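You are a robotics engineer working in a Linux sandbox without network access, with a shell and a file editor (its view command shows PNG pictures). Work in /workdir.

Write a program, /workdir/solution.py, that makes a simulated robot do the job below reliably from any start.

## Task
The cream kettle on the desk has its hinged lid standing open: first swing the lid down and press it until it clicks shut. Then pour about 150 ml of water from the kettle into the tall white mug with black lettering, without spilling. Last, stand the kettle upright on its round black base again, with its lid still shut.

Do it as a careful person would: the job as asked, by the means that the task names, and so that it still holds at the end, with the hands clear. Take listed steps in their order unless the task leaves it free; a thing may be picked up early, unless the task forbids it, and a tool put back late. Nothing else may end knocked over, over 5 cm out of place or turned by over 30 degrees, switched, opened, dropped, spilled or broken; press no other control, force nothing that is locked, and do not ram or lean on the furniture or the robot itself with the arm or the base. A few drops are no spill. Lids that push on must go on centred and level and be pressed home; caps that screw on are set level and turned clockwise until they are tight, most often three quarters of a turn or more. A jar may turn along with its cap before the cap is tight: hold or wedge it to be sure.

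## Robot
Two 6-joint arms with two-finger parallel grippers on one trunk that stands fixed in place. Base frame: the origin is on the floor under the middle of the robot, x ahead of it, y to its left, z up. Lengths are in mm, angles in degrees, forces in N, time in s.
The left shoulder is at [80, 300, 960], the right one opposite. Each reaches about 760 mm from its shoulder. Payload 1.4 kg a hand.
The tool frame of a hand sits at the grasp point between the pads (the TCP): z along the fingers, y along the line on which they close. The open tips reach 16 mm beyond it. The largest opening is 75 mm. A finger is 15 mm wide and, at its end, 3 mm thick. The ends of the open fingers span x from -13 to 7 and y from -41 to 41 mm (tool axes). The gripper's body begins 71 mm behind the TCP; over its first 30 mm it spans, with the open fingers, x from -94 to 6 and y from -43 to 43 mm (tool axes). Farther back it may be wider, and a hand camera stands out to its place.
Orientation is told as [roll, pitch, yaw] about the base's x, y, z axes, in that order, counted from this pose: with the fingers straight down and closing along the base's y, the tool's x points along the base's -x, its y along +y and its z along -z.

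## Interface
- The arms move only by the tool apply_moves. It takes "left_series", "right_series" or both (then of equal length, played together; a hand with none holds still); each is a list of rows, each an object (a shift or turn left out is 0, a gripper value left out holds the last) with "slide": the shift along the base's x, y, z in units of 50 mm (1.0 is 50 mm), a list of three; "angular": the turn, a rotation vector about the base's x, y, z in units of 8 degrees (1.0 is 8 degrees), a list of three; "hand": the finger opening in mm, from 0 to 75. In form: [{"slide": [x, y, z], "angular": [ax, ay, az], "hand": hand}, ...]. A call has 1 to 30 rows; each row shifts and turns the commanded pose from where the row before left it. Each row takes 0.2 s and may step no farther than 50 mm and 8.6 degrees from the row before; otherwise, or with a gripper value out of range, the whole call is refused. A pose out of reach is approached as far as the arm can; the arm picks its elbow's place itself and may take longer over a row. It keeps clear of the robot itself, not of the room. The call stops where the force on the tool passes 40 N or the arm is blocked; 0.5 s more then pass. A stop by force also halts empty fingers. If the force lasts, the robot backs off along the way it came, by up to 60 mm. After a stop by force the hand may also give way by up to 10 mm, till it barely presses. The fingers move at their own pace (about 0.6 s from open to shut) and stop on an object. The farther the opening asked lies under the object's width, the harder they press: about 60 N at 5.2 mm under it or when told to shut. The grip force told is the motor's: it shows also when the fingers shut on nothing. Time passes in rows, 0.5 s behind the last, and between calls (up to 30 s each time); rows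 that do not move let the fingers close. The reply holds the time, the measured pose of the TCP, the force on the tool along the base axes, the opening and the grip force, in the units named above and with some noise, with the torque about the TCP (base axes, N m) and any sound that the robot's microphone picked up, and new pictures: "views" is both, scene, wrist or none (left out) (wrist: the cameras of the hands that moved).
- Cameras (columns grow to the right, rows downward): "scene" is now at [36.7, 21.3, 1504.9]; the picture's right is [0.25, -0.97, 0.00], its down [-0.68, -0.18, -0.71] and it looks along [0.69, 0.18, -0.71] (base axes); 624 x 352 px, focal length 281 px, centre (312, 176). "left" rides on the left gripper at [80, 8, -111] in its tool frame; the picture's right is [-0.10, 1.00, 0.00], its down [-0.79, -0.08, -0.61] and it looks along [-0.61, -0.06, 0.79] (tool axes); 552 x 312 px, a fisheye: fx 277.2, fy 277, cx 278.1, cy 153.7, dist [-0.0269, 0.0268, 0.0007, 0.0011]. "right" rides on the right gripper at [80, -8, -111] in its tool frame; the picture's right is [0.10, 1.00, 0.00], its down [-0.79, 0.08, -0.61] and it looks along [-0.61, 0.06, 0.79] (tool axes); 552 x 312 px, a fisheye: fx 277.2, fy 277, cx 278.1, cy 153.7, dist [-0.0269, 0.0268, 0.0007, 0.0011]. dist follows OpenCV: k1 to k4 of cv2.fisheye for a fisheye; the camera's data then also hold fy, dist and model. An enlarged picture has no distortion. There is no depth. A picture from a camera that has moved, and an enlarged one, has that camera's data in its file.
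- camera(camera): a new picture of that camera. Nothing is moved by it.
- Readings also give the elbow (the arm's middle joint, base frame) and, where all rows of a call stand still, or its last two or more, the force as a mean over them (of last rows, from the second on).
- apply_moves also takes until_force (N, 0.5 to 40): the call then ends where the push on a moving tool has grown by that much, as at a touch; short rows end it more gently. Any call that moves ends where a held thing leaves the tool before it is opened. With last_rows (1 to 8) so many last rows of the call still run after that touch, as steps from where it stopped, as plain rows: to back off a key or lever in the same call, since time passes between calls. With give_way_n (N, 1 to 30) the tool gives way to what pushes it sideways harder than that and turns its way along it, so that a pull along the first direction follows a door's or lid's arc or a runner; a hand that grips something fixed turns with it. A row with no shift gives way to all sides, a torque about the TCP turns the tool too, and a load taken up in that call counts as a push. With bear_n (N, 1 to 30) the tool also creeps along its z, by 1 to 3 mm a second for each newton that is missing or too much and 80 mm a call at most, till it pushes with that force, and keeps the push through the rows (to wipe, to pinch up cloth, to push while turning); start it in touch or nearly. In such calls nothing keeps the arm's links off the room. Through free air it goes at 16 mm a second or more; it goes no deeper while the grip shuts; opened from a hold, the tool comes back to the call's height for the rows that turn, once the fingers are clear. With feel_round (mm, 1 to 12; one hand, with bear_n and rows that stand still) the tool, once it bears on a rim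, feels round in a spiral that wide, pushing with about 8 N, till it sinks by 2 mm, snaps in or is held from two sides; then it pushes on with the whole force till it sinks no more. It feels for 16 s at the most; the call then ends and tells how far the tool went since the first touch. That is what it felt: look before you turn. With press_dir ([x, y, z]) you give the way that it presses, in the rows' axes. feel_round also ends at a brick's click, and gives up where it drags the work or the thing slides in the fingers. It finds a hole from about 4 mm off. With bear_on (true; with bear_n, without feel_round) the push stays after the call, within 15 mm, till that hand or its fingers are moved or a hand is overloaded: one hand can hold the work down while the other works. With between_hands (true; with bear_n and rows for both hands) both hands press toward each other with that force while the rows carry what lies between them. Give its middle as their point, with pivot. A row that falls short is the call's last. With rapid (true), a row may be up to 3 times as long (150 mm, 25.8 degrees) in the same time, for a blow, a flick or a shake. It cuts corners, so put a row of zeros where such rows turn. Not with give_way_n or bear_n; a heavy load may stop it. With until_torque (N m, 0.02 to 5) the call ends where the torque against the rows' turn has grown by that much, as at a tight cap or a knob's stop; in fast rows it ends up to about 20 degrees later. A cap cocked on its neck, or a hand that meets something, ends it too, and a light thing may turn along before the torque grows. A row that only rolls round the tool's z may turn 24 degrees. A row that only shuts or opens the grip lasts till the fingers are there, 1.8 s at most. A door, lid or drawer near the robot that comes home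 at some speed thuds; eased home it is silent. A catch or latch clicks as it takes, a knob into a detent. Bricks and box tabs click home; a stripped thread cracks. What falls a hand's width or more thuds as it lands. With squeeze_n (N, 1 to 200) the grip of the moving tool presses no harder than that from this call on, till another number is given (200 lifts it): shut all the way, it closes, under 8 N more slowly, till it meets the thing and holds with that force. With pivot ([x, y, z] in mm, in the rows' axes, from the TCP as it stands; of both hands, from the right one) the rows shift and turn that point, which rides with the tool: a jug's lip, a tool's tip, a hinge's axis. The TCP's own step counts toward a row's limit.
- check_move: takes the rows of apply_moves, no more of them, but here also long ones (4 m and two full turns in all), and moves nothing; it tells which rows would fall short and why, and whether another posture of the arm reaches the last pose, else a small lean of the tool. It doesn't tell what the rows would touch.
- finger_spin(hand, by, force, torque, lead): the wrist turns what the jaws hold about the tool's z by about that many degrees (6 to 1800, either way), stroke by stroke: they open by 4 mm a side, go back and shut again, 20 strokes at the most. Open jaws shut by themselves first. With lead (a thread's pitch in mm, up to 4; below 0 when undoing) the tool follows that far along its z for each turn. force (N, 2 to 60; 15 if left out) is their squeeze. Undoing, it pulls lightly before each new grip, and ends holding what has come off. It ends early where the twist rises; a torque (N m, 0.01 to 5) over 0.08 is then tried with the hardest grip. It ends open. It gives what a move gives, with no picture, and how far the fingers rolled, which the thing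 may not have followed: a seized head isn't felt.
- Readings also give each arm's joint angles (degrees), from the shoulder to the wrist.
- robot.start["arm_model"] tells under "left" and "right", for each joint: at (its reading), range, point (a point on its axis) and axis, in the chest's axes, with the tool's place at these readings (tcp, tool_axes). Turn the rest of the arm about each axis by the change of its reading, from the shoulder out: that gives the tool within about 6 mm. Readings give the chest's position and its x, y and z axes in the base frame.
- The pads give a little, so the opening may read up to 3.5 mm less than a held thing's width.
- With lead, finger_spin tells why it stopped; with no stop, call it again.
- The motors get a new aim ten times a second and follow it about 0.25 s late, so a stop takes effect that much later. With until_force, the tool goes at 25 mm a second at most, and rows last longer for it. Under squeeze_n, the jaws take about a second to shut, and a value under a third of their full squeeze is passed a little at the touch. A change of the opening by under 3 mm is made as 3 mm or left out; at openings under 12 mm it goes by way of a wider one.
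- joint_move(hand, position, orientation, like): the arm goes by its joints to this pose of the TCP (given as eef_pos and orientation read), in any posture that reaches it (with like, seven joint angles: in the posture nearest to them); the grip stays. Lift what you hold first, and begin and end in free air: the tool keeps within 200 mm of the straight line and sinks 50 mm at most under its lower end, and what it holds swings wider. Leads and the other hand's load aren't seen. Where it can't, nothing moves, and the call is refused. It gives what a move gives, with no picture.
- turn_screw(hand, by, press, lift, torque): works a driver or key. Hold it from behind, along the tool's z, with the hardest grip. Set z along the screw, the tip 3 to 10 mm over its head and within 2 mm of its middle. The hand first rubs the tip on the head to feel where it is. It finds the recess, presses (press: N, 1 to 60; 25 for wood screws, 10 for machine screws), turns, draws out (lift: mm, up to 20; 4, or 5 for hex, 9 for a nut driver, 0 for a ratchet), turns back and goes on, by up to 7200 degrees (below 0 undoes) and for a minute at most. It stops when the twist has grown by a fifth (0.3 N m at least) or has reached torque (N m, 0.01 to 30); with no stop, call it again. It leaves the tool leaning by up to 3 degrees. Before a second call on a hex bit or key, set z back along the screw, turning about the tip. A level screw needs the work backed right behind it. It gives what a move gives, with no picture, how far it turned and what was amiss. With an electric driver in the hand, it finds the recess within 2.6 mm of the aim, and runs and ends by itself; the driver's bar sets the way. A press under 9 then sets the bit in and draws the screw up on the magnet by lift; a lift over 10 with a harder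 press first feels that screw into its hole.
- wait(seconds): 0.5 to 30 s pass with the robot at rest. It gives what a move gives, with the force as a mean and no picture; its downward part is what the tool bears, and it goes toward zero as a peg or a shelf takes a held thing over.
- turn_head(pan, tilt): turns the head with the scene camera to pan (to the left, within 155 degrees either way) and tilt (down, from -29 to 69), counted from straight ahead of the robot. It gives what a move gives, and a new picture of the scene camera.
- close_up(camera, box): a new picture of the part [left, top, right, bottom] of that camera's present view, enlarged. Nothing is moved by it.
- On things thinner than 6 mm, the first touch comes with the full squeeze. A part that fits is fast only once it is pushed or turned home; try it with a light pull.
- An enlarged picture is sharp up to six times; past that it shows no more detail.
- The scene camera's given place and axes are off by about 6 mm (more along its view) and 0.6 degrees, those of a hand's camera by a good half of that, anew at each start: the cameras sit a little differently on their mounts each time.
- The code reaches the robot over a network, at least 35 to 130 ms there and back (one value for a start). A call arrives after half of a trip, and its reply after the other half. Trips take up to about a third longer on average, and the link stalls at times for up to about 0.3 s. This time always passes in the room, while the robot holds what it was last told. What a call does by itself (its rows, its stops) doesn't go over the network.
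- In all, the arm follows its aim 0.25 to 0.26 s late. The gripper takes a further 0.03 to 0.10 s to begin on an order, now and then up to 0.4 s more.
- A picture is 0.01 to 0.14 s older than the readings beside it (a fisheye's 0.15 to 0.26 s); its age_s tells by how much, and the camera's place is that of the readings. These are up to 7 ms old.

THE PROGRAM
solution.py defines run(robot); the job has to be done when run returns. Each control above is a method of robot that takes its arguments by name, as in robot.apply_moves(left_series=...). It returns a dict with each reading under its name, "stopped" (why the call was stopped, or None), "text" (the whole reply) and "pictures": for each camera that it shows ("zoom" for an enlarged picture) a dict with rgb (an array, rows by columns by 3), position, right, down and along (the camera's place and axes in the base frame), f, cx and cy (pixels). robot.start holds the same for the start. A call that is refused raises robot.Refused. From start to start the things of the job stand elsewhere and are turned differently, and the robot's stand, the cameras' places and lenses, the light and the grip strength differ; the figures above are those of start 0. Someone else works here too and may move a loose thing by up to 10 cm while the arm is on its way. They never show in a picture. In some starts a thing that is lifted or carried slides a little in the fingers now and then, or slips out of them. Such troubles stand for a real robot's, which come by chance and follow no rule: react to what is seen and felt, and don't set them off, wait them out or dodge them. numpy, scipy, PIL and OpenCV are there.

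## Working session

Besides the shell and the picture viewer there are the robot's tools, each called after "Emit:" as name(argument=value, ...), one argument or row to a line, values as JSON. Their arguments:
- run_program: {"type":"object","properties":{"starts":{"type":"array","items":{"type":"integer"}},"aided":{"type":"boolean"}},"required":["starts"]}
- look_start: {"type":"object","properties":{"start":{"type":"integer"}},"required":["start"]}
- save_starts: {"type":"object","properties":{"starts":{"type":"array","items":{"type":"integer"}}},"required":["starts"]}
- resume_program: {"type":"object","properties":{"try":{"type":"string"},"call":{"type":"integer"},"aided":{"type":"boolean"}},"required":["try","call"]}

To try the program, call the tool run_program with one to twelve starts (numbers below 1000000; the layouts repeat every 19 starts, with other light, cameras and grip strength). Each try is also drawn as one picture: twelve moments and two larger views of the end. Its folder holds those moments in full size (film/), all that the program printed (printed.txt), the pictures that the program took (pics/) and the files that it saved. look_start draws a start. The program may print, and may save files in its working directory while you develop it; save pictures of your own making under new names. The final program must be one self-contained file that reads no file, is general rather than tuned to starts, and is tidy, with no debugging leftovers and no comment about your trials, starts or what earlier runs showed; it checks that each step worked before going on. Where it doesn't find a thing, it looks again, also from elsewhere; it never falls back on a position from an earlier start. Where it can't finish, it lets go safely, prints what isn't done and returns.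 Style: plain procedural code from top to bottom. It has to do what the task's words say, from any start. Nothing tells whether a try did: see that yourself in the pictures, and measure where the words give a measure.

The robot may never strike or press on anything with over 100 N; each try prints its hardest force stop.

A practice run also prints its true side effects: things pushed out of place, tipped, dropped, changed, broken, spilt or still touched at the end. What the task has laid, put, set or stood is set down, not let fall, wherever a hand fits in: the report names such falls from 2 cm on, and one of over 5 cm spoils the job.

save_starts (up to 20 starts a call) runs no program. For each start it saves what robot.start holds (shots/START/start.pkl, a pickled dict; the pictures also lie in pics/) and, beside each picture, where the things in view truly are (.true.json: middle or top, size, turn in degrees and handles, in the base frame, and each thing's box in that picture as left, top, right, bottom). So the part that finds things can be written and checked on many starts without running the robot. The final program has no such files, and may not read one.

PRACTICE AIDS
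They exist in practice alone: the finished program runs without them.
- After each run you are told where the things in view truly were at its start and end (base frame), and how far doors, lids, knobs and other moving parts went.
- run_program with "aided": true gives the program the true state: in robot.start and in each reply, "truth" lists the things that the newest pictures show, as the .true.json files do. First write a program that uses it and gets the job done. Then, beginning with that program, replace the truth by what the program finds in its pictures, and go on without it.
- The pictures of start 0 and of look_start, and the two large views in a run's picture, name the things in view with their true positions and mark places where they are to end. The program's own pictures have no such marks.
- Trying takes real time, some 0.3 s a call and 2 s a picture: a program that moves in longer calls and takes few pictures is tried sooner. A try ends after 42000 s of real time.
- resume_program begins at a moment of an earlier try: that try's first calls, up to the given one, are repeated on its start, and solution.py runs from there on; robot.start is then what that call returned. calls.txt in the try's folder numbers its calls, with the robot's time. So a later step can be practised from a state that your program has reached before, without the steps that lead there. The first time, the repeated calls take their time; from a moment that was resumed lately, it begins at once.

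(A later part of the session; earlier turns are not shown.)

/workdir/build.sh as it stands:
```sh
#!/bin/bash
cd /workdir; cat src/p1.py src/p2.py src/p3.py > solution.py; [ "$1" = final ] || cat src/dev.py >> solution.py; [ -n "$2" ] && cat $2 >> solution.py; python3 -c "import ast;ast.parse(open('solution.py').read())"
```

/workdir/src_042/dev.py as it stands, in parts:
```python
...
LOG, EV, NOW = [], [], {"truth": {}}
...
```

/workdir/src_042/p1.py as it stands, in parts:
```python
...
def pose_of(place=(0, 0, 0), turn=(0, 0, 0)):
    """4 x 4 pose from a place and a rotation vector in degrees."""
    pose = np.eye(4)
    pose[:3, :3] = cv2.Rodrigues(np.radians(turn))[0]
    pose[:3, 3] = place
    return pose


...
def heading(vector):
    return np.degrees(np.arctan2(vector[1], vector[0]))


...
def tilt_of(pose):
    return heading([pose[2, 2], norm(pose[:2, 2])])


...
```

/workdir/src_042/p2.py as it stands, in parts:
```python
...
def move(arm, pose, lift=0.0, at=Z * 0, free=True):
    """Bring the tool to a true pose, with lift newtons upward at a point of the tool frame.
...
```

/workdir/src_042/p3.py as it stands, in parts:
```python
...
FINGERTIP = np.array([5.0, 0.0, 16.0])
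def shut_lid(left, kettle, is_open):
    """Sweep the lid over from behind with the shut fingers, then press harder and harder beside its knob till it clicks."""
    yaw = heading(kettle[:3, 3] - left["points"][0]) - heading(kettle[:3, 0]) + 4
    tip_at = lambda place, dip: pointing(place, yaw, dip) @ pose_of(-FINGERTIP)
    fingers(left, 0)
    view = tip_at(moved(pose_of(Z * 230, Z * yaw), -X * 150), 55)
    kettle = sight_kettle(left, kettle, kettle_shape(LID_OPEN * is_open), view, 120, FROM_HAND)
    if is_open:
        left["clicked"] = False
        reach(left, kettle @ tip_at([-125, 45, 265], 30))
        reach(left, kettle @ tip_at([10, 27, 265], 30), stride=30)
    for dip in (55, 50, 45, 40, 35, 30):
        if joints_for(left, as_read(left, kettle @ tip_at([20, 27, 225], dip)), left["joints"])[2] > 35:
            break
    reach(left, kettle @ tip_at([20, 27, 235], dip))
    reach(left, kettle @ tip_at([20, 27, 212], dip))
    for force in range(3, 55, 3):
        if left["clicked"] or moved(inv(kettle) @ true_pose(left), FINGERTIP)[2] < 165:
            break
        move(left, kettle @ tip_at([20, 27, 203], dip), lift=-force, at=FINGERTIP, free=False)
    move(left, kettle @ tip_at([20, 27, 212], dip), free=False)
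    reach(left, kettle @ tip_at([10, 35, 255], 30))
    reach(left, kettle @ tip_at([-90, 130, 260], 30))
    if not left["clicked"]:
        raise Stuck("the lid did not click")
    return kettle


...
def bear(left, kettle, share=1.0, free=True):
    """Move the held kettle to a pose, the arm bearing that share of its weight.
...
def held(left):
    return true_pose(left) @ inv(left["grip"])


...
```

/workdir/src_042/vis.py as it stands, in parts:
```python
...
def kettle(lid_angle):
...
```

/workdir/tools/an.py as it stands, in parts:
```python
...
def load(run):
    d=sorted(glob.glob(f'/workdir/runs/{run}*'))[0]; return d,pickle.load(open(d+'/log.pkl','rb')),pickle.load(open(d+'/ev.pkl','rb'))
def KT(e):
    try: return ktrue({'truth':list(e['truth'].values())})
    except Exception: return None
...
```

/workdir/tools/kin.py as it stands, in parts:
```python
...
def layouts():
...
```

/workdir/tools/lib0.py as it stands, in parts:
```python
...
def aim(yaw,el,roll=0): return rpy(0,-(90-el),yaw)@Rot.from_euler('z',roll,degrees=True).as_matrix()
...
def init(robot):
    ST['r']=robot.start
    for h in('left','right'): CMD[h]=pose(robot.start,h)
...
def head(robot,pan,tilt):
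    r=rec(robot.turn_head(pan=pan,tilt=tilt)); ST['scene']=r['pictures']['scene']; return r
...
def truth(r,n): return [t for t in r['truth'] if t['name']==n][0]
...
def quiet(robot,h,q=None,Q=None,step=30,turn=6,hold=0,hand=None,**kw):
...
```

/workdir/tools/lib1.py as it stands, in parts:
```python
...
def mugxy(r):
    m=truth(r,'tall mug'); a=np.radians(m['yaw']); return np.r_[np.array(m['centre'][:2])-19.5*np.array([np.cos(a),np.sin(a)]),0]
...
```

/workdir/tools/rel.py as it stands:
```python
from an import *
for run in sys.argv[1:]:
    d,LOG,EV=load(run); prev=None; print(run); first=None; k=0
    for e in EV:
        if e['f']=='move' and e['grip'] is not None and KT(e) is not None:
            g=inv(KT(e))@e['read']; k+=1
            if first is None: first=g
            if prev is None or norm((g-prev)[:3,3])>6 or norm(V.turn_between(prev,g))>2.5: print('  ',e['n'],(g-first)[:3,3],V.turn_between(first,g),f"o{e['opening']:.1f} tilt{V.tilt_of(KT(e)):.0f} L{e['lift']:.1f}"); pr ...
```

```bash
cd /workdir/tools; python3 an.py 043_start1004 mf 14 40 | cut -c1-200; cat > lidrep.py <<'E'
from an import *
for run in sys.argv[1:]:
    d,LOG,EV=load(run); o=[]
    for e in EV:
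        if e['f']=='move' and e['lift']<0:
            F=np.array(LOG[e['n']-1]['left_wrist_force']); o.append(f"{-e['lift']}:{F[2]:.0f}/{norm(F):.0f}{'c' if e['clicked'] else ''}")
    print(run,*o)
E
python3 lidrep.py $(ls ../runs | grep -E "^0(3[0125]|41|43)_")
```

```text
15 shut 19.4 kettle 82.0 f=277 sc=0.64 cpu=0.33 vs guess [  2.6 -11.9  39.4] [-3.6 -0.2  0.7] vs truth [-5.6 -9.1  9.4] [-3.6 -0.2  0.9]
16 shut 20.9 l L0.0 o0 miss [ 0.7 -0.5 -2.4] 0.7 lid 81.7 F [4.3, -2.5, 3.1] 
17 shut 21.8 l L0.0 o0 miss [-0.3 -0.4  1.7] 0.2 lid 81.7 F [-4.2, 2.4, -2.5] 
18 shut 22.7 l L0.0 o0 miss [-0.1  0.4  0.6] 0.3 lid 81.7 F [-4.4, 0.9, -1.7] 
19 shut 23.6 l L0.0 o0 miss [ 0.1 -0.5  0.3] 0.6 lid 74.6 F [-7.4, 1.7, -4.1] 
20 shut 24.5 l L0.0 o0 miss [-1.2  0.5 -1.2] 0.6 lid 2.9 F [-5.7, 1.5, -3.6] 
21 shut 25.4 l L0.0 o0 miss [ 1.4 -0.5  2.1] 0.8 lid 2.9 F [-8.1, 0.8, -2.6] 
22 shut 26.8 l L0.0 o0 miss [-1.4  0.5  1.9] 0.3 lid 2.9 F [0.7, -1.5, 1.9] 
23 shut 27.7 l L0.0 o0 miss [ 1.2 -0.3 -3. ] 0.3 lid 2.9 F [9.9, -2.3, 3.0] 
24 shut 28.6 l L0.0 o0 miss [ 0.   0.1 -3.8] 0.5 lid 2.8 F [-0.7, -0.3, -1.4] 
25 shut 29.4 l L0.0 o0 miss [-0.6  0.   0.5] 0.4 lid 2.9 F [-4.0, -0.1, -3.2] 
26 shut 30.3 l L-3.0 o0 miss [-1.   0.5  3.8] 0.5 lid 2.5 F [7.2, -1.3, 7.9] 
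27 shut 31.2 l L-6.0 o0 miss [-1.3  0.3  2.2] 0.1 lid 2.5 F [-6.6, 1.0, 2.7] 
28 shut 32.0 l L-9.0 o0 miss [-1.6  0.7  0.9] 0.2 lid 2.2 F [-5.4, 0.4, 6.8] 
29 shut 32.9 l L-12.0 o0 miss [-2.5  0.9 -2.6] 0.7 lid -0.0 F [-0.2, -0.5, 12.6] click
30 shut 33.9 l L0.0 o0 miss [-0.8 -0.2  1.1] 0.2 lid -0.0 F [-10.6, 2.4, -4.3] click
31 shut 35.2 l L0.0 o0 miss [ 0.8  2.1 -2.3] 0.1 lid -0.0 F [7.3, -0.5, 1.9] click
32 shut 36.1 l L0.0 o0 miss [-1.4  0.5 -2.8] 0.7 lid -0.0 F [-1.5, 1.1, -3.6] click
33 shut 36.9 l L0.0 o0 miss [ 0.2  0.2 -0.8] 0.2 lid -0.0 F [0.5, 0.3, 1.2] click
34 shut 38.1 l L0.0 o0 miss [-0.6  0.6  1. ] 0.2 lid -0.0 F [4.5, 0.0, 2.6] clickTraceback (most recent call last):
  File "/workdir/tools/lidrep.py", line 3, in <module>
    d,LOG,EV=load(run); o=[]
             ~~~~^^^^^
  File "/workdir/tools/an.py", line 5, in load
    d=sorted(glob.glob(f'/workdir/runs/{run}*'))[0]; return d,pickle.load(open(d+'/log.pkl','rb')),pickle.load(open(d+'/ev.pkl','rb'))
                                                                          ~~~~^^^^^^^^^^^^^^^^^^^
FileNotFoundError: [Errno 2] No such file or directory: '/workdir/runs/030_start1/log.pkl'
```

```bash
cd /workdir; cat > solution.py <<'E'
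def run(robot):
    s = robot.start
    print({k: s.get(k) for k in ("time_s", "left_eef_pos", "left_orientation", "left_wrist_force", "left_joint angles", "stopped")})
    print([l for l in s["text"].splitlines() if "heard" in l or "stop" in l])
E
cd tools; python3 lidrep.py $(for r in ../runs/0{3[0125],41,43}_*; do [ -f $r/ev.pkl ] && basename $r; done); python3 - <<'E'
from an import *
d,LOG,EV=load('043_start1004')
for i in range(24,33): l=LOG[i]; print(i+1,np.array(l['kw']['position']),l['left_eef_pos'],l['left_orientation'],l['left_joint angles'])
E
```

```text
031_start20 3:8/12 6:9/11 9:8/8 12:13/14 15:15/15 18:15/15c
031_start31 3:3/7 6:11/13 9:10/11 12:14/14c
031_start35
031_start37 3:6/11 6:4/6 9:9/11 12:7/9 15:9/10 18:16/16c
032_start2
032_start3
032_start4 3:8/13 6:7/10 9:11/13c
032_start6 3:9/13 6:8/8 9:9/9 12:14/14 15:14/14c
032_start7 3:1/5 6:10/12 9:10/10 12:14/14 15:15/15c
035_start10 3:8/10 6:7/8 9:11/11 12:12/12 15:16/17c
035_start11 3:3/5 6:6/7 9:12/13 12:13/13 15:15/15 18:18/19c
035_start8 3:6/6 6:4/10 9:8/11 12:15/16c 0.9615402069162658:19/23c 0.5656118864213329:18/23c
035_start9 3:3/6 6:9/9 9:13/14c
041_start13
041_start14 3:8/12 6:4/9 9:5/7c
041_start15 3:9/11 6:7/7 9:13/13 12:11/11c
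041_start17
043_start1004 3:8/11 6:3/7 9:7/9 12:13/13c
25 [ 562.2  187.3 1005.8] [562.3, 186.6, 1000.8] [-4.2, -35.5, -8.3] [11.8, 32.4, 0.0, 62.6, 49.4, 87.7, 2.8]
26 [553.5 189.6 975.4] [561.9, 187.1, 995.1] [-4.2, -36.3, -8.7] [11.7, 31.2, 0.0, 66.1, 46.3, 87.5, 2.4]
27 [544.5 191.9 958.8] [561.6, 186.9, 993.5] [-4.2, -35.9, -8.5] [11.7, 31.4, 0.0, 65.9, 46.6, 87.7, 2.6]
28 [534.9 194.3 941.2] [561.3, 187.3, 992.2] [-4.2, -35.7, -8.6] [11.7, 31.6, 0.0, 65.8, 46.8, 87.6, 2.5]
29 [524.4 196.9 927.9] [560.4, 187.5, 988.7] [-4.1, -35.2, -8.6] [11.7, 31.8, 0.0, 66.2, 46.7, 87.7, 2.5]
30 [ 561.9  187.3 1000.6] [562.1, 186.4, 1001.4] [-4.3, -35.8, -8.6] [11.7, 32.0, 0.0, 63.2, 48.9, 87.6, 2.6]
31 [ 542.9  186.9 1040.8] [544.8, 188.5, 1037.3] [-7.2, -60.7, -4.7] [12.5, 8.3, 0.0, 102.1, 8.7, 89.7, 3.8]
32 [ 542.6  185.4 1045.5] [542.6, 186.9, 1036.8] [-6.9, -60.1, -5.0] [12.8, 8.2, 0.0, 101.8, 9.6, 89.8, 3.9]
33 [ 545.9  185.  1047.9] [544.2, 186.6, 1038.8] [-7.2, -60.8, -4.8] [12.8, 8.2, 0.0, 101.8, 8.9, 89.8, 3.9]
```

Emit:
resume_program(
  try="042_start1004",
  call=30,
)

```text
start 1004: the program ran to its end; ended at 34 s after 0 calls; force stops 0; side effects: kettle lid is still touched; picture: runs/044_start1004/film.png
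truly, at the start (base frame, mm): kettle lid middle [543.0, 118.0, 1022.0], turned to 81.7 degrees (shut 0.0, open 82.0); kettle middle [558.0, 133.0, 864.0], turned -135.0 degrees; tall mug middle [452.0, -91.0, 813.0], turned 172.0 degrees; word block middle [417.0, -282.0, 957.0], turned -136.0 degrees; kettle switch middle [472.0, 185.0, 788.0], turned to 0.0 degrees (shut 0.0, open 14.0); sequin jar lid middle [481.0, -332.0, 1062.0], turned -135.0 degrees; sealed sequin tube middle [509.0, -417.0, 976.0], turned -135.0 degrees; kettle base middle [580.0, 156.0, 761.0], turned -135.0 degrees; tape dispenser middle [693.0, -85.0, 786.0], turned -130.0 degrees; sequin jar lid middle [509.0, -417.0, 1062.0], turned -135.0 degrees; glass award middle [792.0, -255.0, 832.0], turned -138.0 degrees; banded paper bundle middle [471.0, -468.0, 1063.0], turned -135.0 degrees; paper holder middle [442.0, -499.0, 1025.0], turned -135.0 degrees; scrapbook album middle [460.0, -434.0, 631.0], turned -134.0 degrees; banded paper bundle middle [451.0, -488.0, 1063.0], turned -135.0 degrees; banded paper bundle middle [431.0, -508.0, 1063.0], turned -135.0 degrees
truly, at the end (base frame, mm): kettle lid middle [578.0, 153.0, 967.0], turned to 1.9 degrees (shut 0.0, open 82.0); kettle middle [558.0, 133.0, 864.0], turned -135.0 degrees; tall mug middle [452.0, -91.0, 813.0], turned 172.0 degrees; sequin jar lid middle [481.0, -332.0, 1062.0], turned -135.0 degrees; kettle switch middle [472.0, 185.0, 788.0], turned to 0.0 degrees (shut 0.0, open 14.0); kettle base middle [580.0, 156.0, 761.0], turned -135.0 degrees; sequin jar lid middle [509.0, -417.0, 1062.0], turned -135.0 degrees; sealed sequin tube middle [481.0, -332.0, 976.0], turned -135.0 degrees; sequin jar middle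 [481.0, -332.0, 983.0], turned -135.0 degrees; word block middle [417.0, -282.0, 957.0], turned -136.0 degrees; banded paper bundle middle [471.0, -468.0, 1063.0], turned -135.0 degrees; sealed sequin tube middle [509.0, -417.0, 976.0], turned -135.0 degrees; sequin jar middle [509.0, -417.0, 983.0], turned -135.0 degrees; banded paper bundle middle [451.0, -488.0, 1063.0], turned -135.0 degrees; banded paper bundle middle [431.0, -508.0, 1063.0], turned -135.0 degrees; tape runner middle [787.0, 9.0, 766.0], turned -55.0 degrees
truly, parts that move: kettle lid turns from 0 (shut) to 82 (open) degrees: 81.7 at the start, 1.9 to 81.7 on the way, 1.9 at the end; kettle switch turns from 0 (shut) to 14 (open) degrees: 0 at the start, 0 to 0 on the way, 0 at the end
{'time_s': 33.6, 'left_eef_pos': [557.6, 188.8, 990.1], 'left_orientation': [-4.3, -34.9, -8.3], 'left_wrist_force': [-5.8, -0.1, 10.3], 'left_joint angles': [11.6, 31.3, 0.0, 66.4, 47.3, 87.6, 2.7], 'stopped': None}
[]
```

Emit:
resume_program(
  try="042_start1004",
  call=31,
)

```text
start 1004: the program ran to its end; ended at 35 s after 0 calls; force stops 1, the hardest at 40 N; side effects: kettle lid is still touched; picture: runs/045_start1004/film.png
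truly, at the start (base frame, mm): kettle lid middle [543.0, 118.0, 1022.0], turned to 81.7 degrees (shut 0.0, open 82.0); kettle middle [558.0, 133.0, 864.0], turned -135.0 degrees; tall mug middle [452.0, -91.0, 813.0], turned 172.0 degrees; word block middle [417.0, -282.0, 957.0], turned -136.0 degrees; kettle switch middle [472.0, 185.0, 788.0], turned to 0.0 degrees (shut 0.0, open 14.0); sequin jar lid middle [481.0, -332.0, 1062.0], turned -135.0 degrees; sealed sequin tube middle [509.0, -417.0, 976.0], turned -135.0 degrees; kettle base middle [580.0, 156.0, 761.0], turned -135.0 degrees; tape dispenser middle [693.0, -85.0, 786.0], turned -130.0 degrees; sequin jar lid middle [509.0, -417.0, 1062.0], turned -135.0 degrees; glass award middle [792.0, -255.0, 832.0], turned -138.0 degrees; banded paper bundle middle [471.0, -468.0, 1063.0], turned -135.0 degrees; paper holder middle [442.0, -499.0, 1025.0], turned -135.0 degrees; scrapbook album middle [460.0, -434.0, 631.0], turned -134.0 degrees; banded paper bundle middle [451.0, -488.0, 1063.0], turned -135.0 degrees; banded paper bundle middle [431.0, -508.0, 1063.0], turned -135.0 degrees
truly, at the end (base frame, mm): kettle lid middle [578.0, 153.0, 965.0], turned to -0.0 degrees (shut 0.0, open 82.0); kettle middle [558.0, 133.0, 864.0], turned -135.0 degrees; tall mug middle [452.0, -91.0, 813.0], turned 172.0 degrees; sequin jar lid middle [481.0, -332.0, 1062.0], turned -135.0 degrees; kettle switch middle [472.0, 185.0, 788.0], turned to 0.0 degrees (shut 0.0, open 14.0); kettle base middle [580.0, 156.0, 761.0], turned -135.0 degrees; sequin jar lid middle [509.0, -417.0, 1062.0], turned -135.0 degrees; sealed sequin tube middle [481.0, -332.0, 976.0], turned -135.0 degrees; sequin jar middle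 [481.0, -332.0, 983.0], turned -135.0 degrees; word block middle [417.0, -282.0, 957.0], turned -136.0 degrees; banded paper bundle middle [471.0, -468.0, 1063.0], turned -135.0 degrees; sealed sequin tube middle [509.0, -417.0, 976.0], turned -135.0 degrees; sequin jar middle [509.0, -417.0, 983.0], turned -135.0 degrees; banded paper bundle middle [451.0, -488.0, 1063.0], turned -135.0 degrees; tape runner middle [787.0, 9.0, 766.0], turned -55.0 degrees; banded paper bundle middle [431.0, -508.0, 1063.0], turned -135.0 degrees
truly, parts that move: kettle lid turns from 0 (shut) to 82 (open) degrees: 81.7 at the start, -0 to 81.7 on the way, -0 at the end; kettle switch turns from 0 (shut) to 14 (open) degrees: 0 at the start, 0 to 0 on the way, 0 at the end
{'time_s': 34.7, 'left_eef_pos': [562.8, 186.9, 992.6], 'left_orientation': [-4.5, -36.5, -8.1], 'left_wrist_force': [4.5, -1.1, 3.4], 'left_joint angles': [11.7, 31.0, 0.0, 67.0, 45.3, 87.6, 2.8], 'stopped': 'stopped (left hand): the force on the tool passed its limit at 40 N (the readings are from after the stop); the commanded pose is now the measured one'}
['heard: click', 'stops so far: 1, the hardest at 40 N', 'stopped (left hand): the force on the tool passed its limit at 40 N (the readings are from after the stop); the commanded pose is now the measured one']
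```

```bash
cd /workdir; python3 - <<'E'
p=open('src/p3.py').read()
p=p.replace('''        move(left, kettle @ tip_at([20, 27, 203], dip), lift=-force, at=FINGERTIP, free=False)
''','''        try:
            move(left, kettle @ tip_at([20, 27, 203], dip), lift=-force, at=FINGERTIP, free=False)
        except Stuck:      # the jolt of the latch can stop the arm; the click tells whether it took
            break
''')
open('src/p3.py','w').write(p)
E
cat tip.py; cat tools/lib0.py tools/lib1.py tip.py > solution.py; tail -2 runs/042_start1000/calls.txt runs/042_start1001/calls.txt 2>/dev/null || for r in 1000 1001; do tail -n 1 runs/042_start$r/calls.txt; done
```

```text
def run(robot):
    init(robot); r=head(robot,0,48); M=mugxy(r)
    R=aim(np.degrees(np.arctan2(M[1]-300,M[0]-60)),35); d=R[:,2]*[1,1,0]; d/=np.linalg.norm(d)
    p,_=CMD['left']
    quiet(robot,'left',p+UP*60,hand=0)
    quiet(robot,'left',M-d*110+UP*960,R)
    quiet(robot,'left',M-d*90+UP*868)
    quiet(robot,'left',M+d*50+UP*858,step=25)
    quiet(robot,'left',M+UP*980); robot.wait(seconds=8); r=head(robot,0,48); print(truth(r,'tall mug'))
213 155.1 s close_up
195 154.6 s close_up
```

Emit:
resume_program(
  try="042_start1000",
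  call=213,
  aided=true,
)

```text
start 1000: the program ran to its end; ended at 174 s after 8 calls; force stops 0; side effects: saying mug was pushed out of place; saying mug is still touched; picture: runs/046_start1000/film.png
truly, at the start (base frame, mm): kettle lid middle [613.0, 118.0, 1022.0], turned to 81.7 degrees (shut 0.0, open 82.0); kettle middle [628.0, 133.0, 864.0], turned -135.0 degrees; tall mug middle [587.0, -132.0, 813.0], turned 129.0 degrees; word block middle [488.0, -283.0, 957.0], turned -135.0 degrees; kettle switch middle [543.0, 185.0, 788.0], turned to 0.0 degrees (shut 0.0, open 14.0); sequin jar middle [552.0, -332.0, 983.0], turned -135.0 degrees; sealed sequin tube middle [552.0, -332.0, 976.0], turned -135.0 degrees; kettle base middle [651.0, 156.0, 761.0], turned -135.0 degrees; sequin jar lid middle [552.0, -332.0, 1062.0], turned -135.0 degrees; sequin jar middle [580.0, -417.0, 983.0], turned -135.0 degrees; sealed sequin tube middle [580.0, -417.0, 976.0], turned -135.0 degrees; desk top right drawer middle [601.0, 160.0, 636.0], slid to 0.0 (shut 0.0, open 330.0); paper holder middle [513.0, -499.0, 1025.0], turned -135.0 degrees; banded paper bundle middle [542.0, -468.0, 1063.0], turned -135.0 degrees; banded paper bundle middle [522.0, -488.0, 1063.0], turned -135.0 degrees; sequin jar lid middle [580.0, -417.0, 1062.0], turned -135.0 degrees
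truly, at the end (base frame, mm): kettle lid middle [650.0, 153.0, 965.0], turned to -0.0 degrees (shut 0.0, open 82.0); kettle middle [630.0, 133.0, 864.0], turned -135.0 degrees; tall mug middle [606.0, -147.0, 824.0], turned 128.0 degrees; word block middle [488.0, -283.0, 957.0], turned -135.0 degrees; sequin jar middle [552.0, -332.0, 983.0], turned -135.0 degrees; sealed sequin tube middle [552.0, -332.0, 976.0], turned -135.0 degrees; sequin jar lid middle [552.0, -332.0, 1062.0], turned -135.0 degrees; tape dispenser middle [764.0, -85.0, 786.0], turned -130.0 degrees; sequin jar lid middle [580.0, -417.0, 1062.0], turned -135.0 degrees; sequin jar middle [580.0, -417.0, 983.0], turned -135.0 degrees; sealed sequin tube middle [580.0, -417.0, 976.0], turned -135.0 degrees; banded paper bundle middle [542.0, -468.0, 1063.0], turned -135.0 degrees; glass award middle [863.0, -255.0, 832.0], turned -138.0 degrees; banded paper bundle middle [522.0, -488.0, 1063.0], turned -135.0 degrees; kettle base middle [649.0, 155.0, 761.0], turned -135.0 degrees; tape runner middle [858.0, 9.0, 766.0], turned -55.0 degrees
truly, parts that move: kettle lid turns from 0 (shut) to 82 (open) degrees: 81.7 at the start, -0 to 81.7 on the way, -0 at the end; kettle switch turns from 0 (shut) to 14 (open) degrees: 0 at the start, 0 to 0 on the way, 0 at the end; desk top right drawer slides from 0 (shut) to 330 (open) mm: 0 at the start, 0 to 0 on the way, 0 at the end
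{'name': 'tall mug', 'centre': [606.0, -147.0, 824.0], 'size': [119.0, 80.0, 125.0], 'yaw': 128.0, 'tilt': 16, 'foot_top_z': [746.0, 903.0], 'handles': [[576.0, -109.0, 847.0]]}
```

```bash
cd /workdir; cat > tip2.py <<'E'
def run(robot):
    init(robot); r=head(robot,0,48); M=mugxy(r)
    R=aim(0,45); d=np.array([.9,-.43,0])
    quiet(robot,'right',M-d*110+UP*1150,R)
    quiet(robot,'right',M-d*110+UP*960)
    quiet(robot,'right',M-d*90+UP*868)
    quiet(robot,'right',M+d*70+UP*858,step=25)
    quiet(robot,'right',M+UP*980); robot.wait(seconds=8); r=head(robot,0,48); print(truth(r,'tall mug'))
E
cat tools/lib0.py tools/lib1.py tip2.py > solution.py; grep -n "def quiet" -A14 tools/lib*.py | cut -c1-200; grep -n "def aim" -A6 tools/lib*.py | cut -c1-200
```

```text
tools/lib0.py:132:def quiet(robot,h,q=None,Q=None,step=30,turn=6,hold=0,hand=None,**kw):
tools/lib0.py-133-    p,R=CMD[h]; q=p if q is None else np.array(q,float); Q=R if Q is None else Q
tools/lib0.py-134-    w=Rot.from_matrix(Q@R.T).as_rotvec()
tools/lib0.py-135-    n=int(max(1,np.ceil(np.linalg.norm(q-p)/step),np.ceil(np.degrees(np.linalg.norm(w))/turn)))
tools/lib0.py-136-    rows=rows_of(p,R,[(p+(q-p)*i/n,Rot.from_rotvec(w*i/n).as_matrix()@R) for i in range(1,n+1)]+[(q,Q)]*hold)
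tools/lib0.py-137-    if hand is not None:
tools/lib0.py-138-        for x in rows: x['hand']=hand
tools/lib0.py-139-    r=rec(robot.apply_moves(**{h+'_series':rows},**kw)); CMD[h]=(q,Q)
tools/lib0.py-140-    if r['stopped'] or 'out of reach' in r['text']: CMD[h]=pose(r,h)
tools/lib0.py-141-    return r
tools/lib0.py-142-def ramp(robot,h,p,R,com,Ws,tag):
tools/lib0.py-143-    q=qof(ST['r'],h); F0=0; last=''
tools/lib0.py-144-    for F in Ws:
tools/lib0.py-145-        P=[loaded(h,p,R,f,com,q)[:2] for f in np.linspace(F0,F,int(abs(F-F0)//2+3))[1:]]; F0=F
tools/lib0.py-146-        r=rec(robot.apply_moves(**{h+'_series':rows_of(*CMD[h],P)})); CMD[h]=P[-1]
tools/lib0.py:7:def aim(yaw,el,roll=0): return rpy(0,-(90-el),yaw)@Rot.from_euler('z',roll,degrees=True).as_matrix()
tools/lib0.py-8-def rot(axis,deg): a=np.array(axis,float); return Rot.from_rotvec(a/np.linalg.norm(a)*np.radians(deg)).as_matrix()
tools/lib0.py-9-CMD={}; LOG=[]; ST={}
tools/lib0.py-10-def init(robot):
tools/lib0.py-11-    ST['r']=robot.start
tools/lib0.py-12-    for h in('left','right'): CMD[h]=pose(robot.start,h)
tools/lib0.py-13-def pose(r,h): return np.array(r[h+'_eef_pos'],float),rpy(*r[h+'_orientation'])
```

Emit:
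resume_program(
  try="042_start1000",
  call=213,
  aided=true,
)

```text
start 1000: the program ran to its end; ended at 178 s after 8 calls; force stops 0; side effects: saying mug tipped; spilled 161 ml or g; saying mug was pushed out of place; something was spilt; picture: runs/047_start1000/film.png
truly, at the start (base frame, mm): kettle lid middle [613.0, 118.0, 1022.0], turned to 81.7 degrees (shut 0.0, open 82.0); kettle middle [628.0, 133.0, 864.0], turned -135.0 degrees; tall mug middle [587.0, -132.0, 813.0], turned 129.0 degrees; word block middle [488.0, -283.0, 957.0], turned -135.0 degrees; kettle switch middle [543.0, 185.0, 788.0], turned to 0.0 degrees (shut 0.0, open 14.0); sequin jar middle [552.0, -332.0, 983.0], turned -135.0 degrees; sealed sequin tube middle [552.0, -332.0, 976.0], turned -135.0 degrees; kettle base middle [651.0, 156.0, 761.0], turned -135.0 degrees; sequin jar lid middle [552.0, -332.0, 1062.0], turned -135.0 degrees; sequin jar middle [580.0, -417.0, 983.0], turned -135.0 degrees; sealed sequin tube middle [580.0, -417.0, 976.0], turned -135.0 degrees; desk top right drawer middle [601.0, 160.0, 636.0], slid to 0.0 (shut 0.0, open 330.0); paper holder middle [513.0, -499.0, 1025.0], turned -135.0 degrees; banded paper bundle middle [542.0, -468.0, 1063.0], turned -135.0 degrees; banded paper bundle middle [522.0, -488.0, 1063.0], turned -135.0 degrees; sequin jar lid middle [580.0, -417.0, 1062.0], turned -135.0 degrees
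truly, at the end (base frame, mm): kettle lid middle [650.0, 153.0, 965.0], turned to -0.0 degrees (shut 0.0, open 82.0); kettle middle [630.0, 133.0, 864.0], turned -135.0 degrees; tall mug middle [694.0, -161.0, 801.0], turned 58.0 degrees; kettle base top [649.0, 155.0, 767.0], turned -15.0 degrees; word block middle [488.0, -283.0, 957.0], turned -135.0 degrees; sealed sequin tube middle [552.0, -332.0, 976.0], turned -135.0 degrees; sequin jar middle [552.0, -332.0, 983.0], turned -135.0 degrees; sequin jar lid middle [552.0, -332.0, 1062.0], turned -135.0 degrees; kettle switch middle [544.0, 184.0, 788.0], turned to 0.0 degrees (shut 0.0, open 14.0); sealed sequin tube middle [580.0, -417.0, 976.0], turned -135.0 degrees; sequin jar middle [580.0, -417.0, 983.0], turned -135.0 degrees; tape dispenser middle [764.0, -85.0, 786.0], turned -130.0 degrees; sequin jar lid middle [580.0, -417.0, 1062.0], turned -135.0 degrees; glass award middle [863.0, -255.0, 832.0], turned -138.0 degrees; banded paper bundle middle [542.0, -468.0, 1063.0], turned -135.0 degrees; kettle base middle [649.0, 155.0, 761.0], turned -135.0 degrees
truly, parts that move: kettle lid turns from 0 (shut) to 82 (open) degrees: 81.7 at the start, -0 to 81.7 on the way, -0 at the end; kettle switch turns from 0 (shut) to 14 (open) degrees: 0 at the start, 0 to 0 on the way, 0 at the end; desk top right drawer slides from 0 (shut) to 330 (open) mm: 0 at the start, 0 to 0 on the way, 0 at the end
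{'name': 'tall mug', 'centre': [694.0, -161.0, 801.0], 'size': [119.0, 80.0, 125.0], 'yaw': 58.0, 'tilt': 89, 'foot_top_z': [733.0, 869.0], 'handles': [[724.0, -130.0, 831.0]]}
```

```bash
cd /workdir/tools; python3 - <<'E'
from an import *
d,LOG,EV=load('035_start8')
for e in EV:
    if e['f']=='move' and e['arm']=='left' and 44<=e['n']<=56:
        K=KT(e); l=LOG[e['n']-1]
        print(e['n'],l['time_s'],'open',l['left_opening'],'grip',l['left_grasp_force'],'z',l['left_eef_pos'][2], 'K',K[:3,3].round(),round(V.tilt_of(K)),round(V.heading(K[:,0])), [x for x in l['text'].splitlines() if 'heard' in x])
E
```

```text
44 40.6 open 44.5 grip 0.0 z 886.3 K [615. 120. 766.] 0 45 []
45 41.4 open 44.5 grip 0.1 z 886.9 K [615. 120. 766.] 0 45 []
46 42.3 open 44.5 grip 0.0 z 881.1 K [616. 118. 766.] 0 46 []
48 44.6 open 19.6 grip 50.9 z 883.0 K [614. 118. 767.] 1 47 []
49 45.5 open 19.6 grip 49.5 z 889.7 K [608. 118. 770.] 2 47 []
50 46.2 open 19.6 grip 50.0 z 894.9 K [605. 119. 774.] 3 46 []
51 47.0 open 19.6 grip 49.7 z 900.1 K [607. 117. 779.] 2 46 []
52 47.9 open 19.6 grip 50.1 z 930.8 K [609. 115. 809.] 1 46 []
53 48.7 open 32.9 grip 15.1 z 985.0 K [592.  97. 837.] 13 46 []
54 49.6 open 21.3 grip 50.0 z 983.9 K [515.  47. 810.] 34 -5 []
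55 50.5 open 21.3 grip 50.6 z 1003.8 K [446.  36. 823.] 37 -10 []
56 51.3 open 21.3 grip 49.9 z 1027.6 K [369.  31. 845.] 43 -19 []
```

```bash
cd /workdir; cat > exp23.py <<'E'

INJ = dict(done=False, n=0)
def _slack(left):
    if INJ["done"]: return
    INJ["done"] = True; pose = held(left)
    r = left["robot"].apply_moves(left_series=[{"hand": 35}] * 3 + [{"hand": 0}] * 2)
    print("injected", len(LOG), left["read"][:3, 3], r["left_eef_pos"], r["left_opening"], r["stopped"])
_carry = carry
def carry(left, kettle, stride=60):
    _carry(left, kettle, stride)
    INJ["n"] += 1
    far = NOW["truth"]["kettle base"].get("centre", [0])[0] > 630 if "kettle base" in NOW["truth"] else False
    if (not far and INJ["n"] == 1) or (far and INJ["n"] > 5 and tilt_of(kettle) < 1): _slack(left)
E
./build.sh dev exp23.py; cd tools; python3 -c "
from kin import layouts
for i,l in enumerate(layouts()): print(i,[round(x) for x in l[0]],[round(x) for x in l[1]],end=' | ')"
```

```text
0 [615, 120] [540, -147] | 1 [651, 85] [583, -180] | 2 [651, 85] [539, -131] | 3 [615, 120] [534, -161] | 4 [651, 85] [500, -132] | 5 [615, 120] [473, -57] | 6 [651, 156] [514, -74] | 7 [615, 120] [510, -103] | 8 [615, 120] [481, -87] | 9 [651, 85] [501, -146] | 10 [615, 120] [522, -179] | 11 [686, 120] [540, -151] | 12 [651, 156] [599, -147] | 13 [651, 156] [599, -139] | 14 [651, 156] [530, -109] | 15 [615, 120] [545, -148] | 16 [580, 156] [471, -94] | 17 [615, 120] [500, -59] | 18 [615, 191] [487, -88] | 
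```

Emit:
run_program(
  starts=[3,4],
  aided=true,
)

```text
start 3: the program ran to its end; ended at 138 s after 192 calls; force stops 0; side effects: none; picture: runs/048_start3/film.png
truly, at the start (base frame, mm): kettle lid middle [578.0, 82.0, 1022.0], turned to 81.7 degrees (shut 0.0, open 82.0); kettle middle [593.0, 98.0, 864.0], turned -135.0 degrees; tall mug middle [553.0, -166.0, 813.0], turned -15.0 degrees; word block middle [453.0, -318.0, 957.0], turned -135.0 degrees; kettle switch middle [508.0, 149.0, 788.0], turned to 0.0 degrees (shut 0.0, open 14.0); sequin jar middle [516.0, -368.0, 983.0], turned -135.0 degrees; sealed sequin tube middle [516.0, -368.0, 976.0], turned -135.0 degrees; kettle base middle [615.0, 120.0, 761.0], turned -135.0 degrees; sequin jar lid middle [516.0, -368.0, 1062.0], turned -135.0 degrees; sequin jar middle [544.0, -453.0, 983.0], turned -135.0 degrees; sealed sequin tube middle [544.0, -453.0, 976.0], turned -135.0 degrees; desk top right drawer middle [566.0, 125.0, 636.0], slid to 0.0 (shut 0.0, open 330.0); sequin jar lid middle [544.0, -453.0, 1062.0], turned -135.0 degrees; paper holder middle [477.0, -534.0, 1025.0], turned -135.0 degrees; banded paper bundle middle [506.0, -503.0, 1063.0], turned -135.0 degrees; banded paper bundle middle [486.0, -523.0, 1063.0], turned -135.0 degrees
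truly, at the end (base frame, mm): kettle lid middle [616.0, 118.0, 965.0], turned to -0.0 degrees (shut 0.0, open 82.0); kettle middle [595.0, 98.0, 864.0], turned -135.0 degrees; tall mug middle [553.0, -166.0, 813.0], turned -15.0 degrees; kettle base top [615.0, 120.0, 767.0], turned -15.0 degrees; sequin jar lid middle [516.0, -368.0, 1062.0], turned -135.0 degrees; kettle switch middle [510.0, 150.0, 788.0], turned to 0.0 degrees (shut 0.0, open 14.0); sequin jar lid middle [544.0, -453.0, 1062.0], turned -135.0 degrees; sealed sequin tube middle [516.0, -368.0, 976.0], turned -135.0 degrees; sequin jar middle [516.0, -368.0, 983.0], turned -135.0 degrees; word block middle [453.0, -318.0, 957.0], turned -135.0 degrees; banded paper bundle middle [506.0, -503.0, 1063.0], turned -135.0 degrees; sealed sequin tube middle [544.0, -453.0, 976.0], turned -135.0 degrees; sequin jar middle [544.0, -453.0, 983.0], turned -135.0 degrees; banded paper bundle middle [486.0, -523.0, 1063.0], turned -135.0 degrees; kettle base middle [615.0, 120.0, 761.0], turned -135.0 degrees; banded paper bundle middle [467.0, -543.0, 1063.0], turned -135.0 degrees
truly, parts that move: kettle lid turns from 0 (shut) to 82 (open) degrees: 81.7 at the start, -0 to 81.7 on the way, -0 at the end; kettle switch turns from 0 (shut) to 14 (open) degrees: 0 at the start, 0 to 0 on the way, 0 at the end; desk top right drawer slides from 0 (shut) to 330 (open) mm: 0 at the start, 0 to 0 on the way, 0 at the end
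injected 60 [ 324.7  -65.1 1044.4] [307.5, -49.8, 965.7] 20.0 stopped in row 5 (left hand): the arm was blocked; the commanded pose is now the measured one
The mug holds about 155 ml.

start 4: the program ran to its end; ended at 136 s after 191 calls; force stops 0; side effects: none; picture: runs/048_start4/film.png
truly, at the start (base frame, mm): kettle lid middle [613.0, 47.0, 1022.0], turned to 81.7 degrees (shut 0.0, open 82.0); kettle middle [628.0, 63.0, 864.0], turned -135.0 degrees; tall mug middle [481.0, -127.0, 813.0], turned 164.0 degrees; word block middle [488.0, -354.0, 957.0], turned -135.0 degrees; kettle switch middle [543.0, 114.0, 788.0], turned to 0.0 degrees (shut 0.0, open 14.0); sequin jar middle [552.0, -403.0, 983.0], turned -135.0 degrees; sealed sequin tube middle [552.0, -403.0, 976.0], turned -135.0 degrees; sequin jar lid middle [552.0, -403.0, 1062.0], turned -135.0 degrees; sequin jar middle [580.0, -488.0, 983.0], turned -135.0 degrees; sealed sequin tube middle [580.0, -488.0, 976.0], turned -135.0 degrees; kettle base middle [651.0, 85.0, 761.0], turned -135.0 degrees; paper holder middle [513.0, -569.0, 1025.0], turned -135.0 degrees; sequin jar lid middle [580.0, -488.0, 1062.0], turned -135.0 degrees; banded paper bundle middle [542.0, -539.0, 1063.0], turned -135.0 degrees; banded paper bundle middle [522.0, -559.0, 1063.0], turned -135.0 degrees; banded paper bundle middle [502.0, -578.0, 1063.0], turned -135.0 degrees
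truly, at the end (base frame, mm): kettle lid middle [649.0, 80.0, 965.0], turned to -0.0 degrees (shut 0.0, open 82.0); kettle middle [628.0, 61.0, 864.0], turned -136.0 degrees; tall mug middle [481.0, -127.0, 813.0], turned 164.0 degrees; kettle base top [650.0, 84.0, 767.0], turned -15.0 degrees; sequin jar lid middle [552.0, -403.0, 1062.0], turned -135.0 degrees; kettle switch middle [543.0, 113.0, 788.0], turned to 0.0 degrees (shut 0.0, open 14.0); word block middle [488.0, -354.0, 957.0], turned -135.0 degrees; sealed sequin tube middle [552.0, -403.0, 976.0], turned -135.0 degrees; sequin jar middle [552.0, -403.0, 983.0], turned -135.0 degrees; sequin jar lid middle [580.0, -488.0, 1062.0], turned -135.0 degrees; banded paper bundle middle [542.0, -539.0, 1063.0], turned -135.0 degrees; kettle base middle [650.0, 84.0, 761.0], turned -135.0 degrees; sealed sequin tube middle [580.0, -488.0, 976.0], turned -135.0 degrees; sequin jar middle [580.0, -488.0, 983.0], turned -135.0 degrees; banded paper bundle middle [522.0, -559.0, 1063.0], turned -135.0 degrees; banded paper bundle middle [502.0, -578.0, 1063.0], turned -135.0 degrees
truly, parts that move: kettle lid turns from 0 (shut) to 82 (open) degrees: 81.7 at the start, -0 to 81.7 on the way, -0 at the end; kettle switch turns from 0 (shut) to 14 (open) degrees: 0 at the start, 0 to 0 on the way, 0 at the end; desk top right drawer slides from 0 (shut) to 330 (open) mm: 0 at the start, 0 to 0 on the way, 0 at the end
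injected 62 [ 301.3  -18.8 1063.4] [283.1, -4.8, 975.9] 19.8 stopped in row 5 (left hand): the arm was blocked; the commanded pose is now the measured one
The mug holds about 147 ml.
```

```bash
cd /workdir/tools; python3 rel.py 048_start3 048_start4 | cut -c1-120; python3 - <<'E'
from an import *
for r,n in (('048_start3',60),('048_start4',62)):
    d,LOG,EV=load(r); l=LOG[n-1]; print(l['call'],l['time_s']-LOG[n-2]['time_s'],l['left_opening'],l['left_grasp_force'])
E
```

```text
048_start3
   47 [0. 0. 0.] [0. 0. 0.] o19.9 tilt1 L5.5
   67 [-3.9  2.1  7.1] [-2.6  0.2  0.2] o20.0 tilt44 L12.5
   111 [-7.8  5.7  2.9] [-1.7 -0.4  0.1] o20.0 tilt76 L10.9
   150 [-3.5  3.5  9.5] [-2.9 -0.4  0.5] o19.9 tilt43 L9.7
   157 [ 0.2 -0.1  5.5] [-2.4 -1.1  1. ] o19.9 tilt15 L10.7
   166 [5.8 1.1 8.7] [-3.1 -0.5  2.2] o19.9 tilt4 L10.9
   178 [1.4 0.1 4.7] [-2.4 -0.2  1.4] o19.9 tilt1 L5.6
048_start4
   51 [0. 0. 0.] [0. 0. 0.] o20.0 tilt1 L5.5
   54 [ 3.3 -0.2  5. ] [-0.5 -0.4  0.5] o20.0 tilt2 L10.9
   59 [-1.7 -0.5  0.7] [-0.1 -0.3 -0.2] o20.0 tilt19 L11.3
   69 [-4.7 -2.9 -4. ] [-3.3 -0.5  1.7] o19.8 tilt45 L11.0
   84 [-7.8 -5.4 -9.7] [-2.4 -1.8  2. ] o19.8 tilt58 L9.9
   116 [ -5.8  -2.2 -14.6] [-1.5 -1.3  1.9] o19.8 tilt79 L8.6
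   147 [-6.6 -5.2 -8.7] [-2.5 -1.5  2.1] o19.8 tilt53 L7.7
   151 [-4.8 -3.  -3.1] [-3.4 -0.4  1.9] o19.8 tilt42 L8.8
   157 [ 1.3 -1.9 -0.4] [-3.5 -1.7  3.1] o19.8 tilt9 L9.2
   164 [ 7.1 -0.2  3. ] [-4.1 -1.1  4.1] o19.8 tilt5 L9.8
   178 [ 2.  -1.7 -1.2] [-3.5  0.3  3.4] o19.8 tilt1 L0.0
apply_moves 2.5 20.0 56.3
apply_moves 2.3999999999999986 19.8 59.9
```

```bash
cd /workdir; cat > exp23.py <<'E'

INJ = dict(done=False, n=0)
def _slack(left):
    if INJ["done"]: return
    INJ["done"] = True; pose = held(left)
    _carry(left, pose_of(Z * 110) @ pose)
    r = left["robot"].apply_moves(left_series=[{"hand": 35}] * 2 + [{"hand": 0}] * 2)
    print("injected", len(LOG), r["left_opening"])
    for _ in range(2): bear(left, pose_of(Z * 10) @ pose, free=False)
_carry, _take = carry, take_kettle
def take_kettle(left, kettle):
    _take(left, kettle)
    INJ["far"] = kettle[0, 3] > 630
    if not INJ["far"]: _slack(left)
def carry(left, kettle, stride=60):
    _carry(left, kettle, stride)
    INJ["n"] += 1
    if INJ["far"] and INJ["n"] > 5 and tilt_of(kettle) < 1: _slack(left)
E
./build.sh dev exp23.py
```

```text
(no output)
```

Emit:
run_program(
  starts=[5,9],
  aided=true,
)

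```text
start 5: the program ran to its end; ended at 188 s after 160 calls; force stops 0; side effects: kettle tipped; spilled 15 ml or g; kettle was dropped, not set down; something was spilt; picture: runs/049_start5/film.png
truly, at the start (base frame, mm): kettle lid middle [578.0, 82.0, 1022.0], turned to 81.7 degrees (shut 0.0, open 82.0); kettle middle [593.0, 98.0, 864.0], turned -135.0 degrees; tall mug middle [466.0, -39.0, 813.0], turned 111.0 degrees; word block middle [453.0, -318.0, 957.0], turned -135.0 degrees; kettle switch middle [508.0, 149.0, 788.0], turned to 0.0 degrees (shut 0.0, open 14.0); sequin jar middle [516.0, -368.0, 983.0], turned -135.0 degrees; sealed sequin tube middle [516.0, -368.0, 976.0], turned -135.0 degrees; sequin jar lid middle [516.0, -368.0, 1062.0], turned -135.0 degrees; kettle base middle [615.0, 120.0, 761.0], turned -135.0 degrees; sequin jar middle [544.0, -453.0, 983.0], turned -135.0 degrees; sealed sequin tube middle [544.0, -453.0, 976.0], turned -135.0 degrees; desk top right drawer middle [566.0, 125.0, 636.0], slid to 0.0 (shut 0.0, open 330.0); sequin jar lid middle [544.0, -453.0, 1062.0], turned -135.0 degrees; paper holder middle [477.0, -534.0, 1025.0], turned -135.0 degrees; banded paper bundle middle [506.0, -503.0, 1063.0], turned -135.0 degrees; banded paper bundle middle [486.0, -523.0, 1063.0], turned -135.0 degrees
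truly, at the end (base frame, mm): kettle lid middle [775.0, -28.0, 866.0], turned to -0.0 degrees (shut 0.0, open 82.0); kettle middle [677.0, 7.0, 861.0], turned 92.0 degrees; tall mug middle [471.0, -54.0, 813.0], turned 86.0 degrees; kettle base top [611.0, 133.0, 767.0], turned -22.0 degrees; sequin jar lid middle [516.0, -368.0, 1062.0], turned -135.0 degrees; word block middle [453.0, -318.0, 957.0], turned -135.0 degrees; kettle base middle [611.0, 133.0, 761.0], turned -142.0 degrees; sealed sequin tube middle [516.0, -368.0, 976.0], turned -135.0 degrees; sequin jar middle [516.0, -368.0, 983.0], turned -135.0 degrees; kettle switch middle [624.0, 90.0, 784.0], turned to -0.0 degrees (shut 0.0, open 14.0); sequin jar lid middle [544.0, -453.0, 1062.0], turned -135.0 degrees; banded paper bundle middle [506.0, -503.0, 1063.0], turned -135.0 degrees; sealed sequin tube middle [544.0, -453.0, 976.0], turned -135.0 degrees; sequin jar middle [544.0, -453.0, 983.0], turned -135.0 degrees; banded paper bundle middle [486.0, -523.0, 1063.0], turned -135.0 degrees; banded paper bundle middle [467.0, -543.0, 1063.0], turned -135.0 degrees
truly, parts that move: kettle lid turns from 0 (shut) to 82 (open) degrees: 81.7 at the start, -0 to 81.7 on the way, -0 at the end; kettle switch turns from 0 (shut) to 14 (open) degrees: 0 at the start, 0 to 0 on the way, -0 at the end; desk top right drawer slides from 0 (shut) to 330 (open) mm: 0 at the start, 0 to 0 on the way, 0 at the end
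injected 56 0.0
Trouble: the kettle slipped in the fingers.
Trouble: the kettle was not found.
Trouble: the kettle was not found.
Trouble: the kettle was not found.
Trouble: the kettle was not found.
Trouble: the kettle was not found.
Not done: pouring 150 ml into the mug, standing the kettle on its base

start 9: the program ran to its end; ended at 205 s after 247 calls; force stops 0; side effects: none; picture: runs/049_start9/film.png
truly, at the start (base frame, mm): kettle lid middle [613.0, 47.0, 1022.0], turned to 81.7 degrees (shut 0.0, open 82.0); kettle middle [628.0, 63.0, 864.0], turned -135.0 degrees; tall mug middle [492.0, -128.0, 813.0], turned 116.0 degrees; word block middle [488.0, -354.0, 957.0], turned -135.0 degrees; kettle switch middle [543.0, 114.0, 788.0], turned to 0.0 degrees (shut 0.0, open 14.0); sequin jar middle [552.0, -403.0, 983.0], turned -135.0 degrees; sealed sequin tube middle [552.0, -403.0, 976.0], turned -135.0 degrees; sequin jar lid middle [552.0, -403.0, 1062.0], turned -135.0 degrees; sequin jar middle [580.0, -488.0, 983.0], turned -135.0 degrees; sealed sequin tube middle [580.0, -488.0, 976.0], turned -135.0 degrees; kettle base middle [651.0, 85.0, 761.0], turned -135.0 degrees; paper holder middle [513.0, -569.0, 1025.0], turned -135.0 degrees; sequin jar lid middle [580.0, -488.0, 1062.0], turned -135.0 degrees; banded paper bundle middle [542.0, -539.0, 1063.0], turned -135.0 degrees; banded paper bundle middle [522.0, -559.0, 1063.0], turned -135.0 degrees; desk top right drawer middle [601.0, 90.0, 636.0], slid to 0.0 (shut 0.0, open 330.0)
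truly, at the end (base frame, mm): kettle lid middle [650.0, 82.0, 965.0], turned to -0.0 degrees (shut 0.0, open 82.0); kettle middle [630.0, 63.0, 864.0], turned -135.0 degrees; tall mug middle [492.0, -128.0, 813.0], turned 117.0 degrees; kettle base top [651.0, 85.0, 767.0], turned -15.0 degrees; kettle switch middle [544.0, 114.0, 788.0], turned to 0.0 degrees (shut 0.0, open 14.0); word block middle [488.0, -354.0, 957.0], turned -135.0 degrees; sequin jar lid middle [552.0, -403.0, 1062.0], turned -135.0 degrees; kettle base middle [651.0, 85.0, 761.0], turned -135.0 degrees; sealed sequin tube middle [552.0, -403.0, 976.0], turned -135.0 degrees; sequin jar middle [552.0, -403.0, 983.0], turned -135.0 degrees; sequin jar lid middle [580.0, -488.0, 1062.0], turned -135.0 degrees
truly, parts that move: kettle lid turns from 0 (shut) to 82 (open) degrees: 81.7 at the start, -0 to 81.7 on the way, -0 at the end; kettle switch turns from 0 (shut) to 14 (open) degrees: 0 at the start, 0 to 0 on the way, 0 at the end; desk top right drawer slides from 0 (shut) to 330 (open) mm: 0 at the start, 0 to 0 on the way, 0 at the end; desk bottom right drawer slides from 0 (shut) to 330 (open) mm: 0 at the start, 0 to 0 on the way, 0 at the end
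The mug holds about 143 ml.
injected 153 20.0
A move was refused: it found no way there; nothing moved.
```

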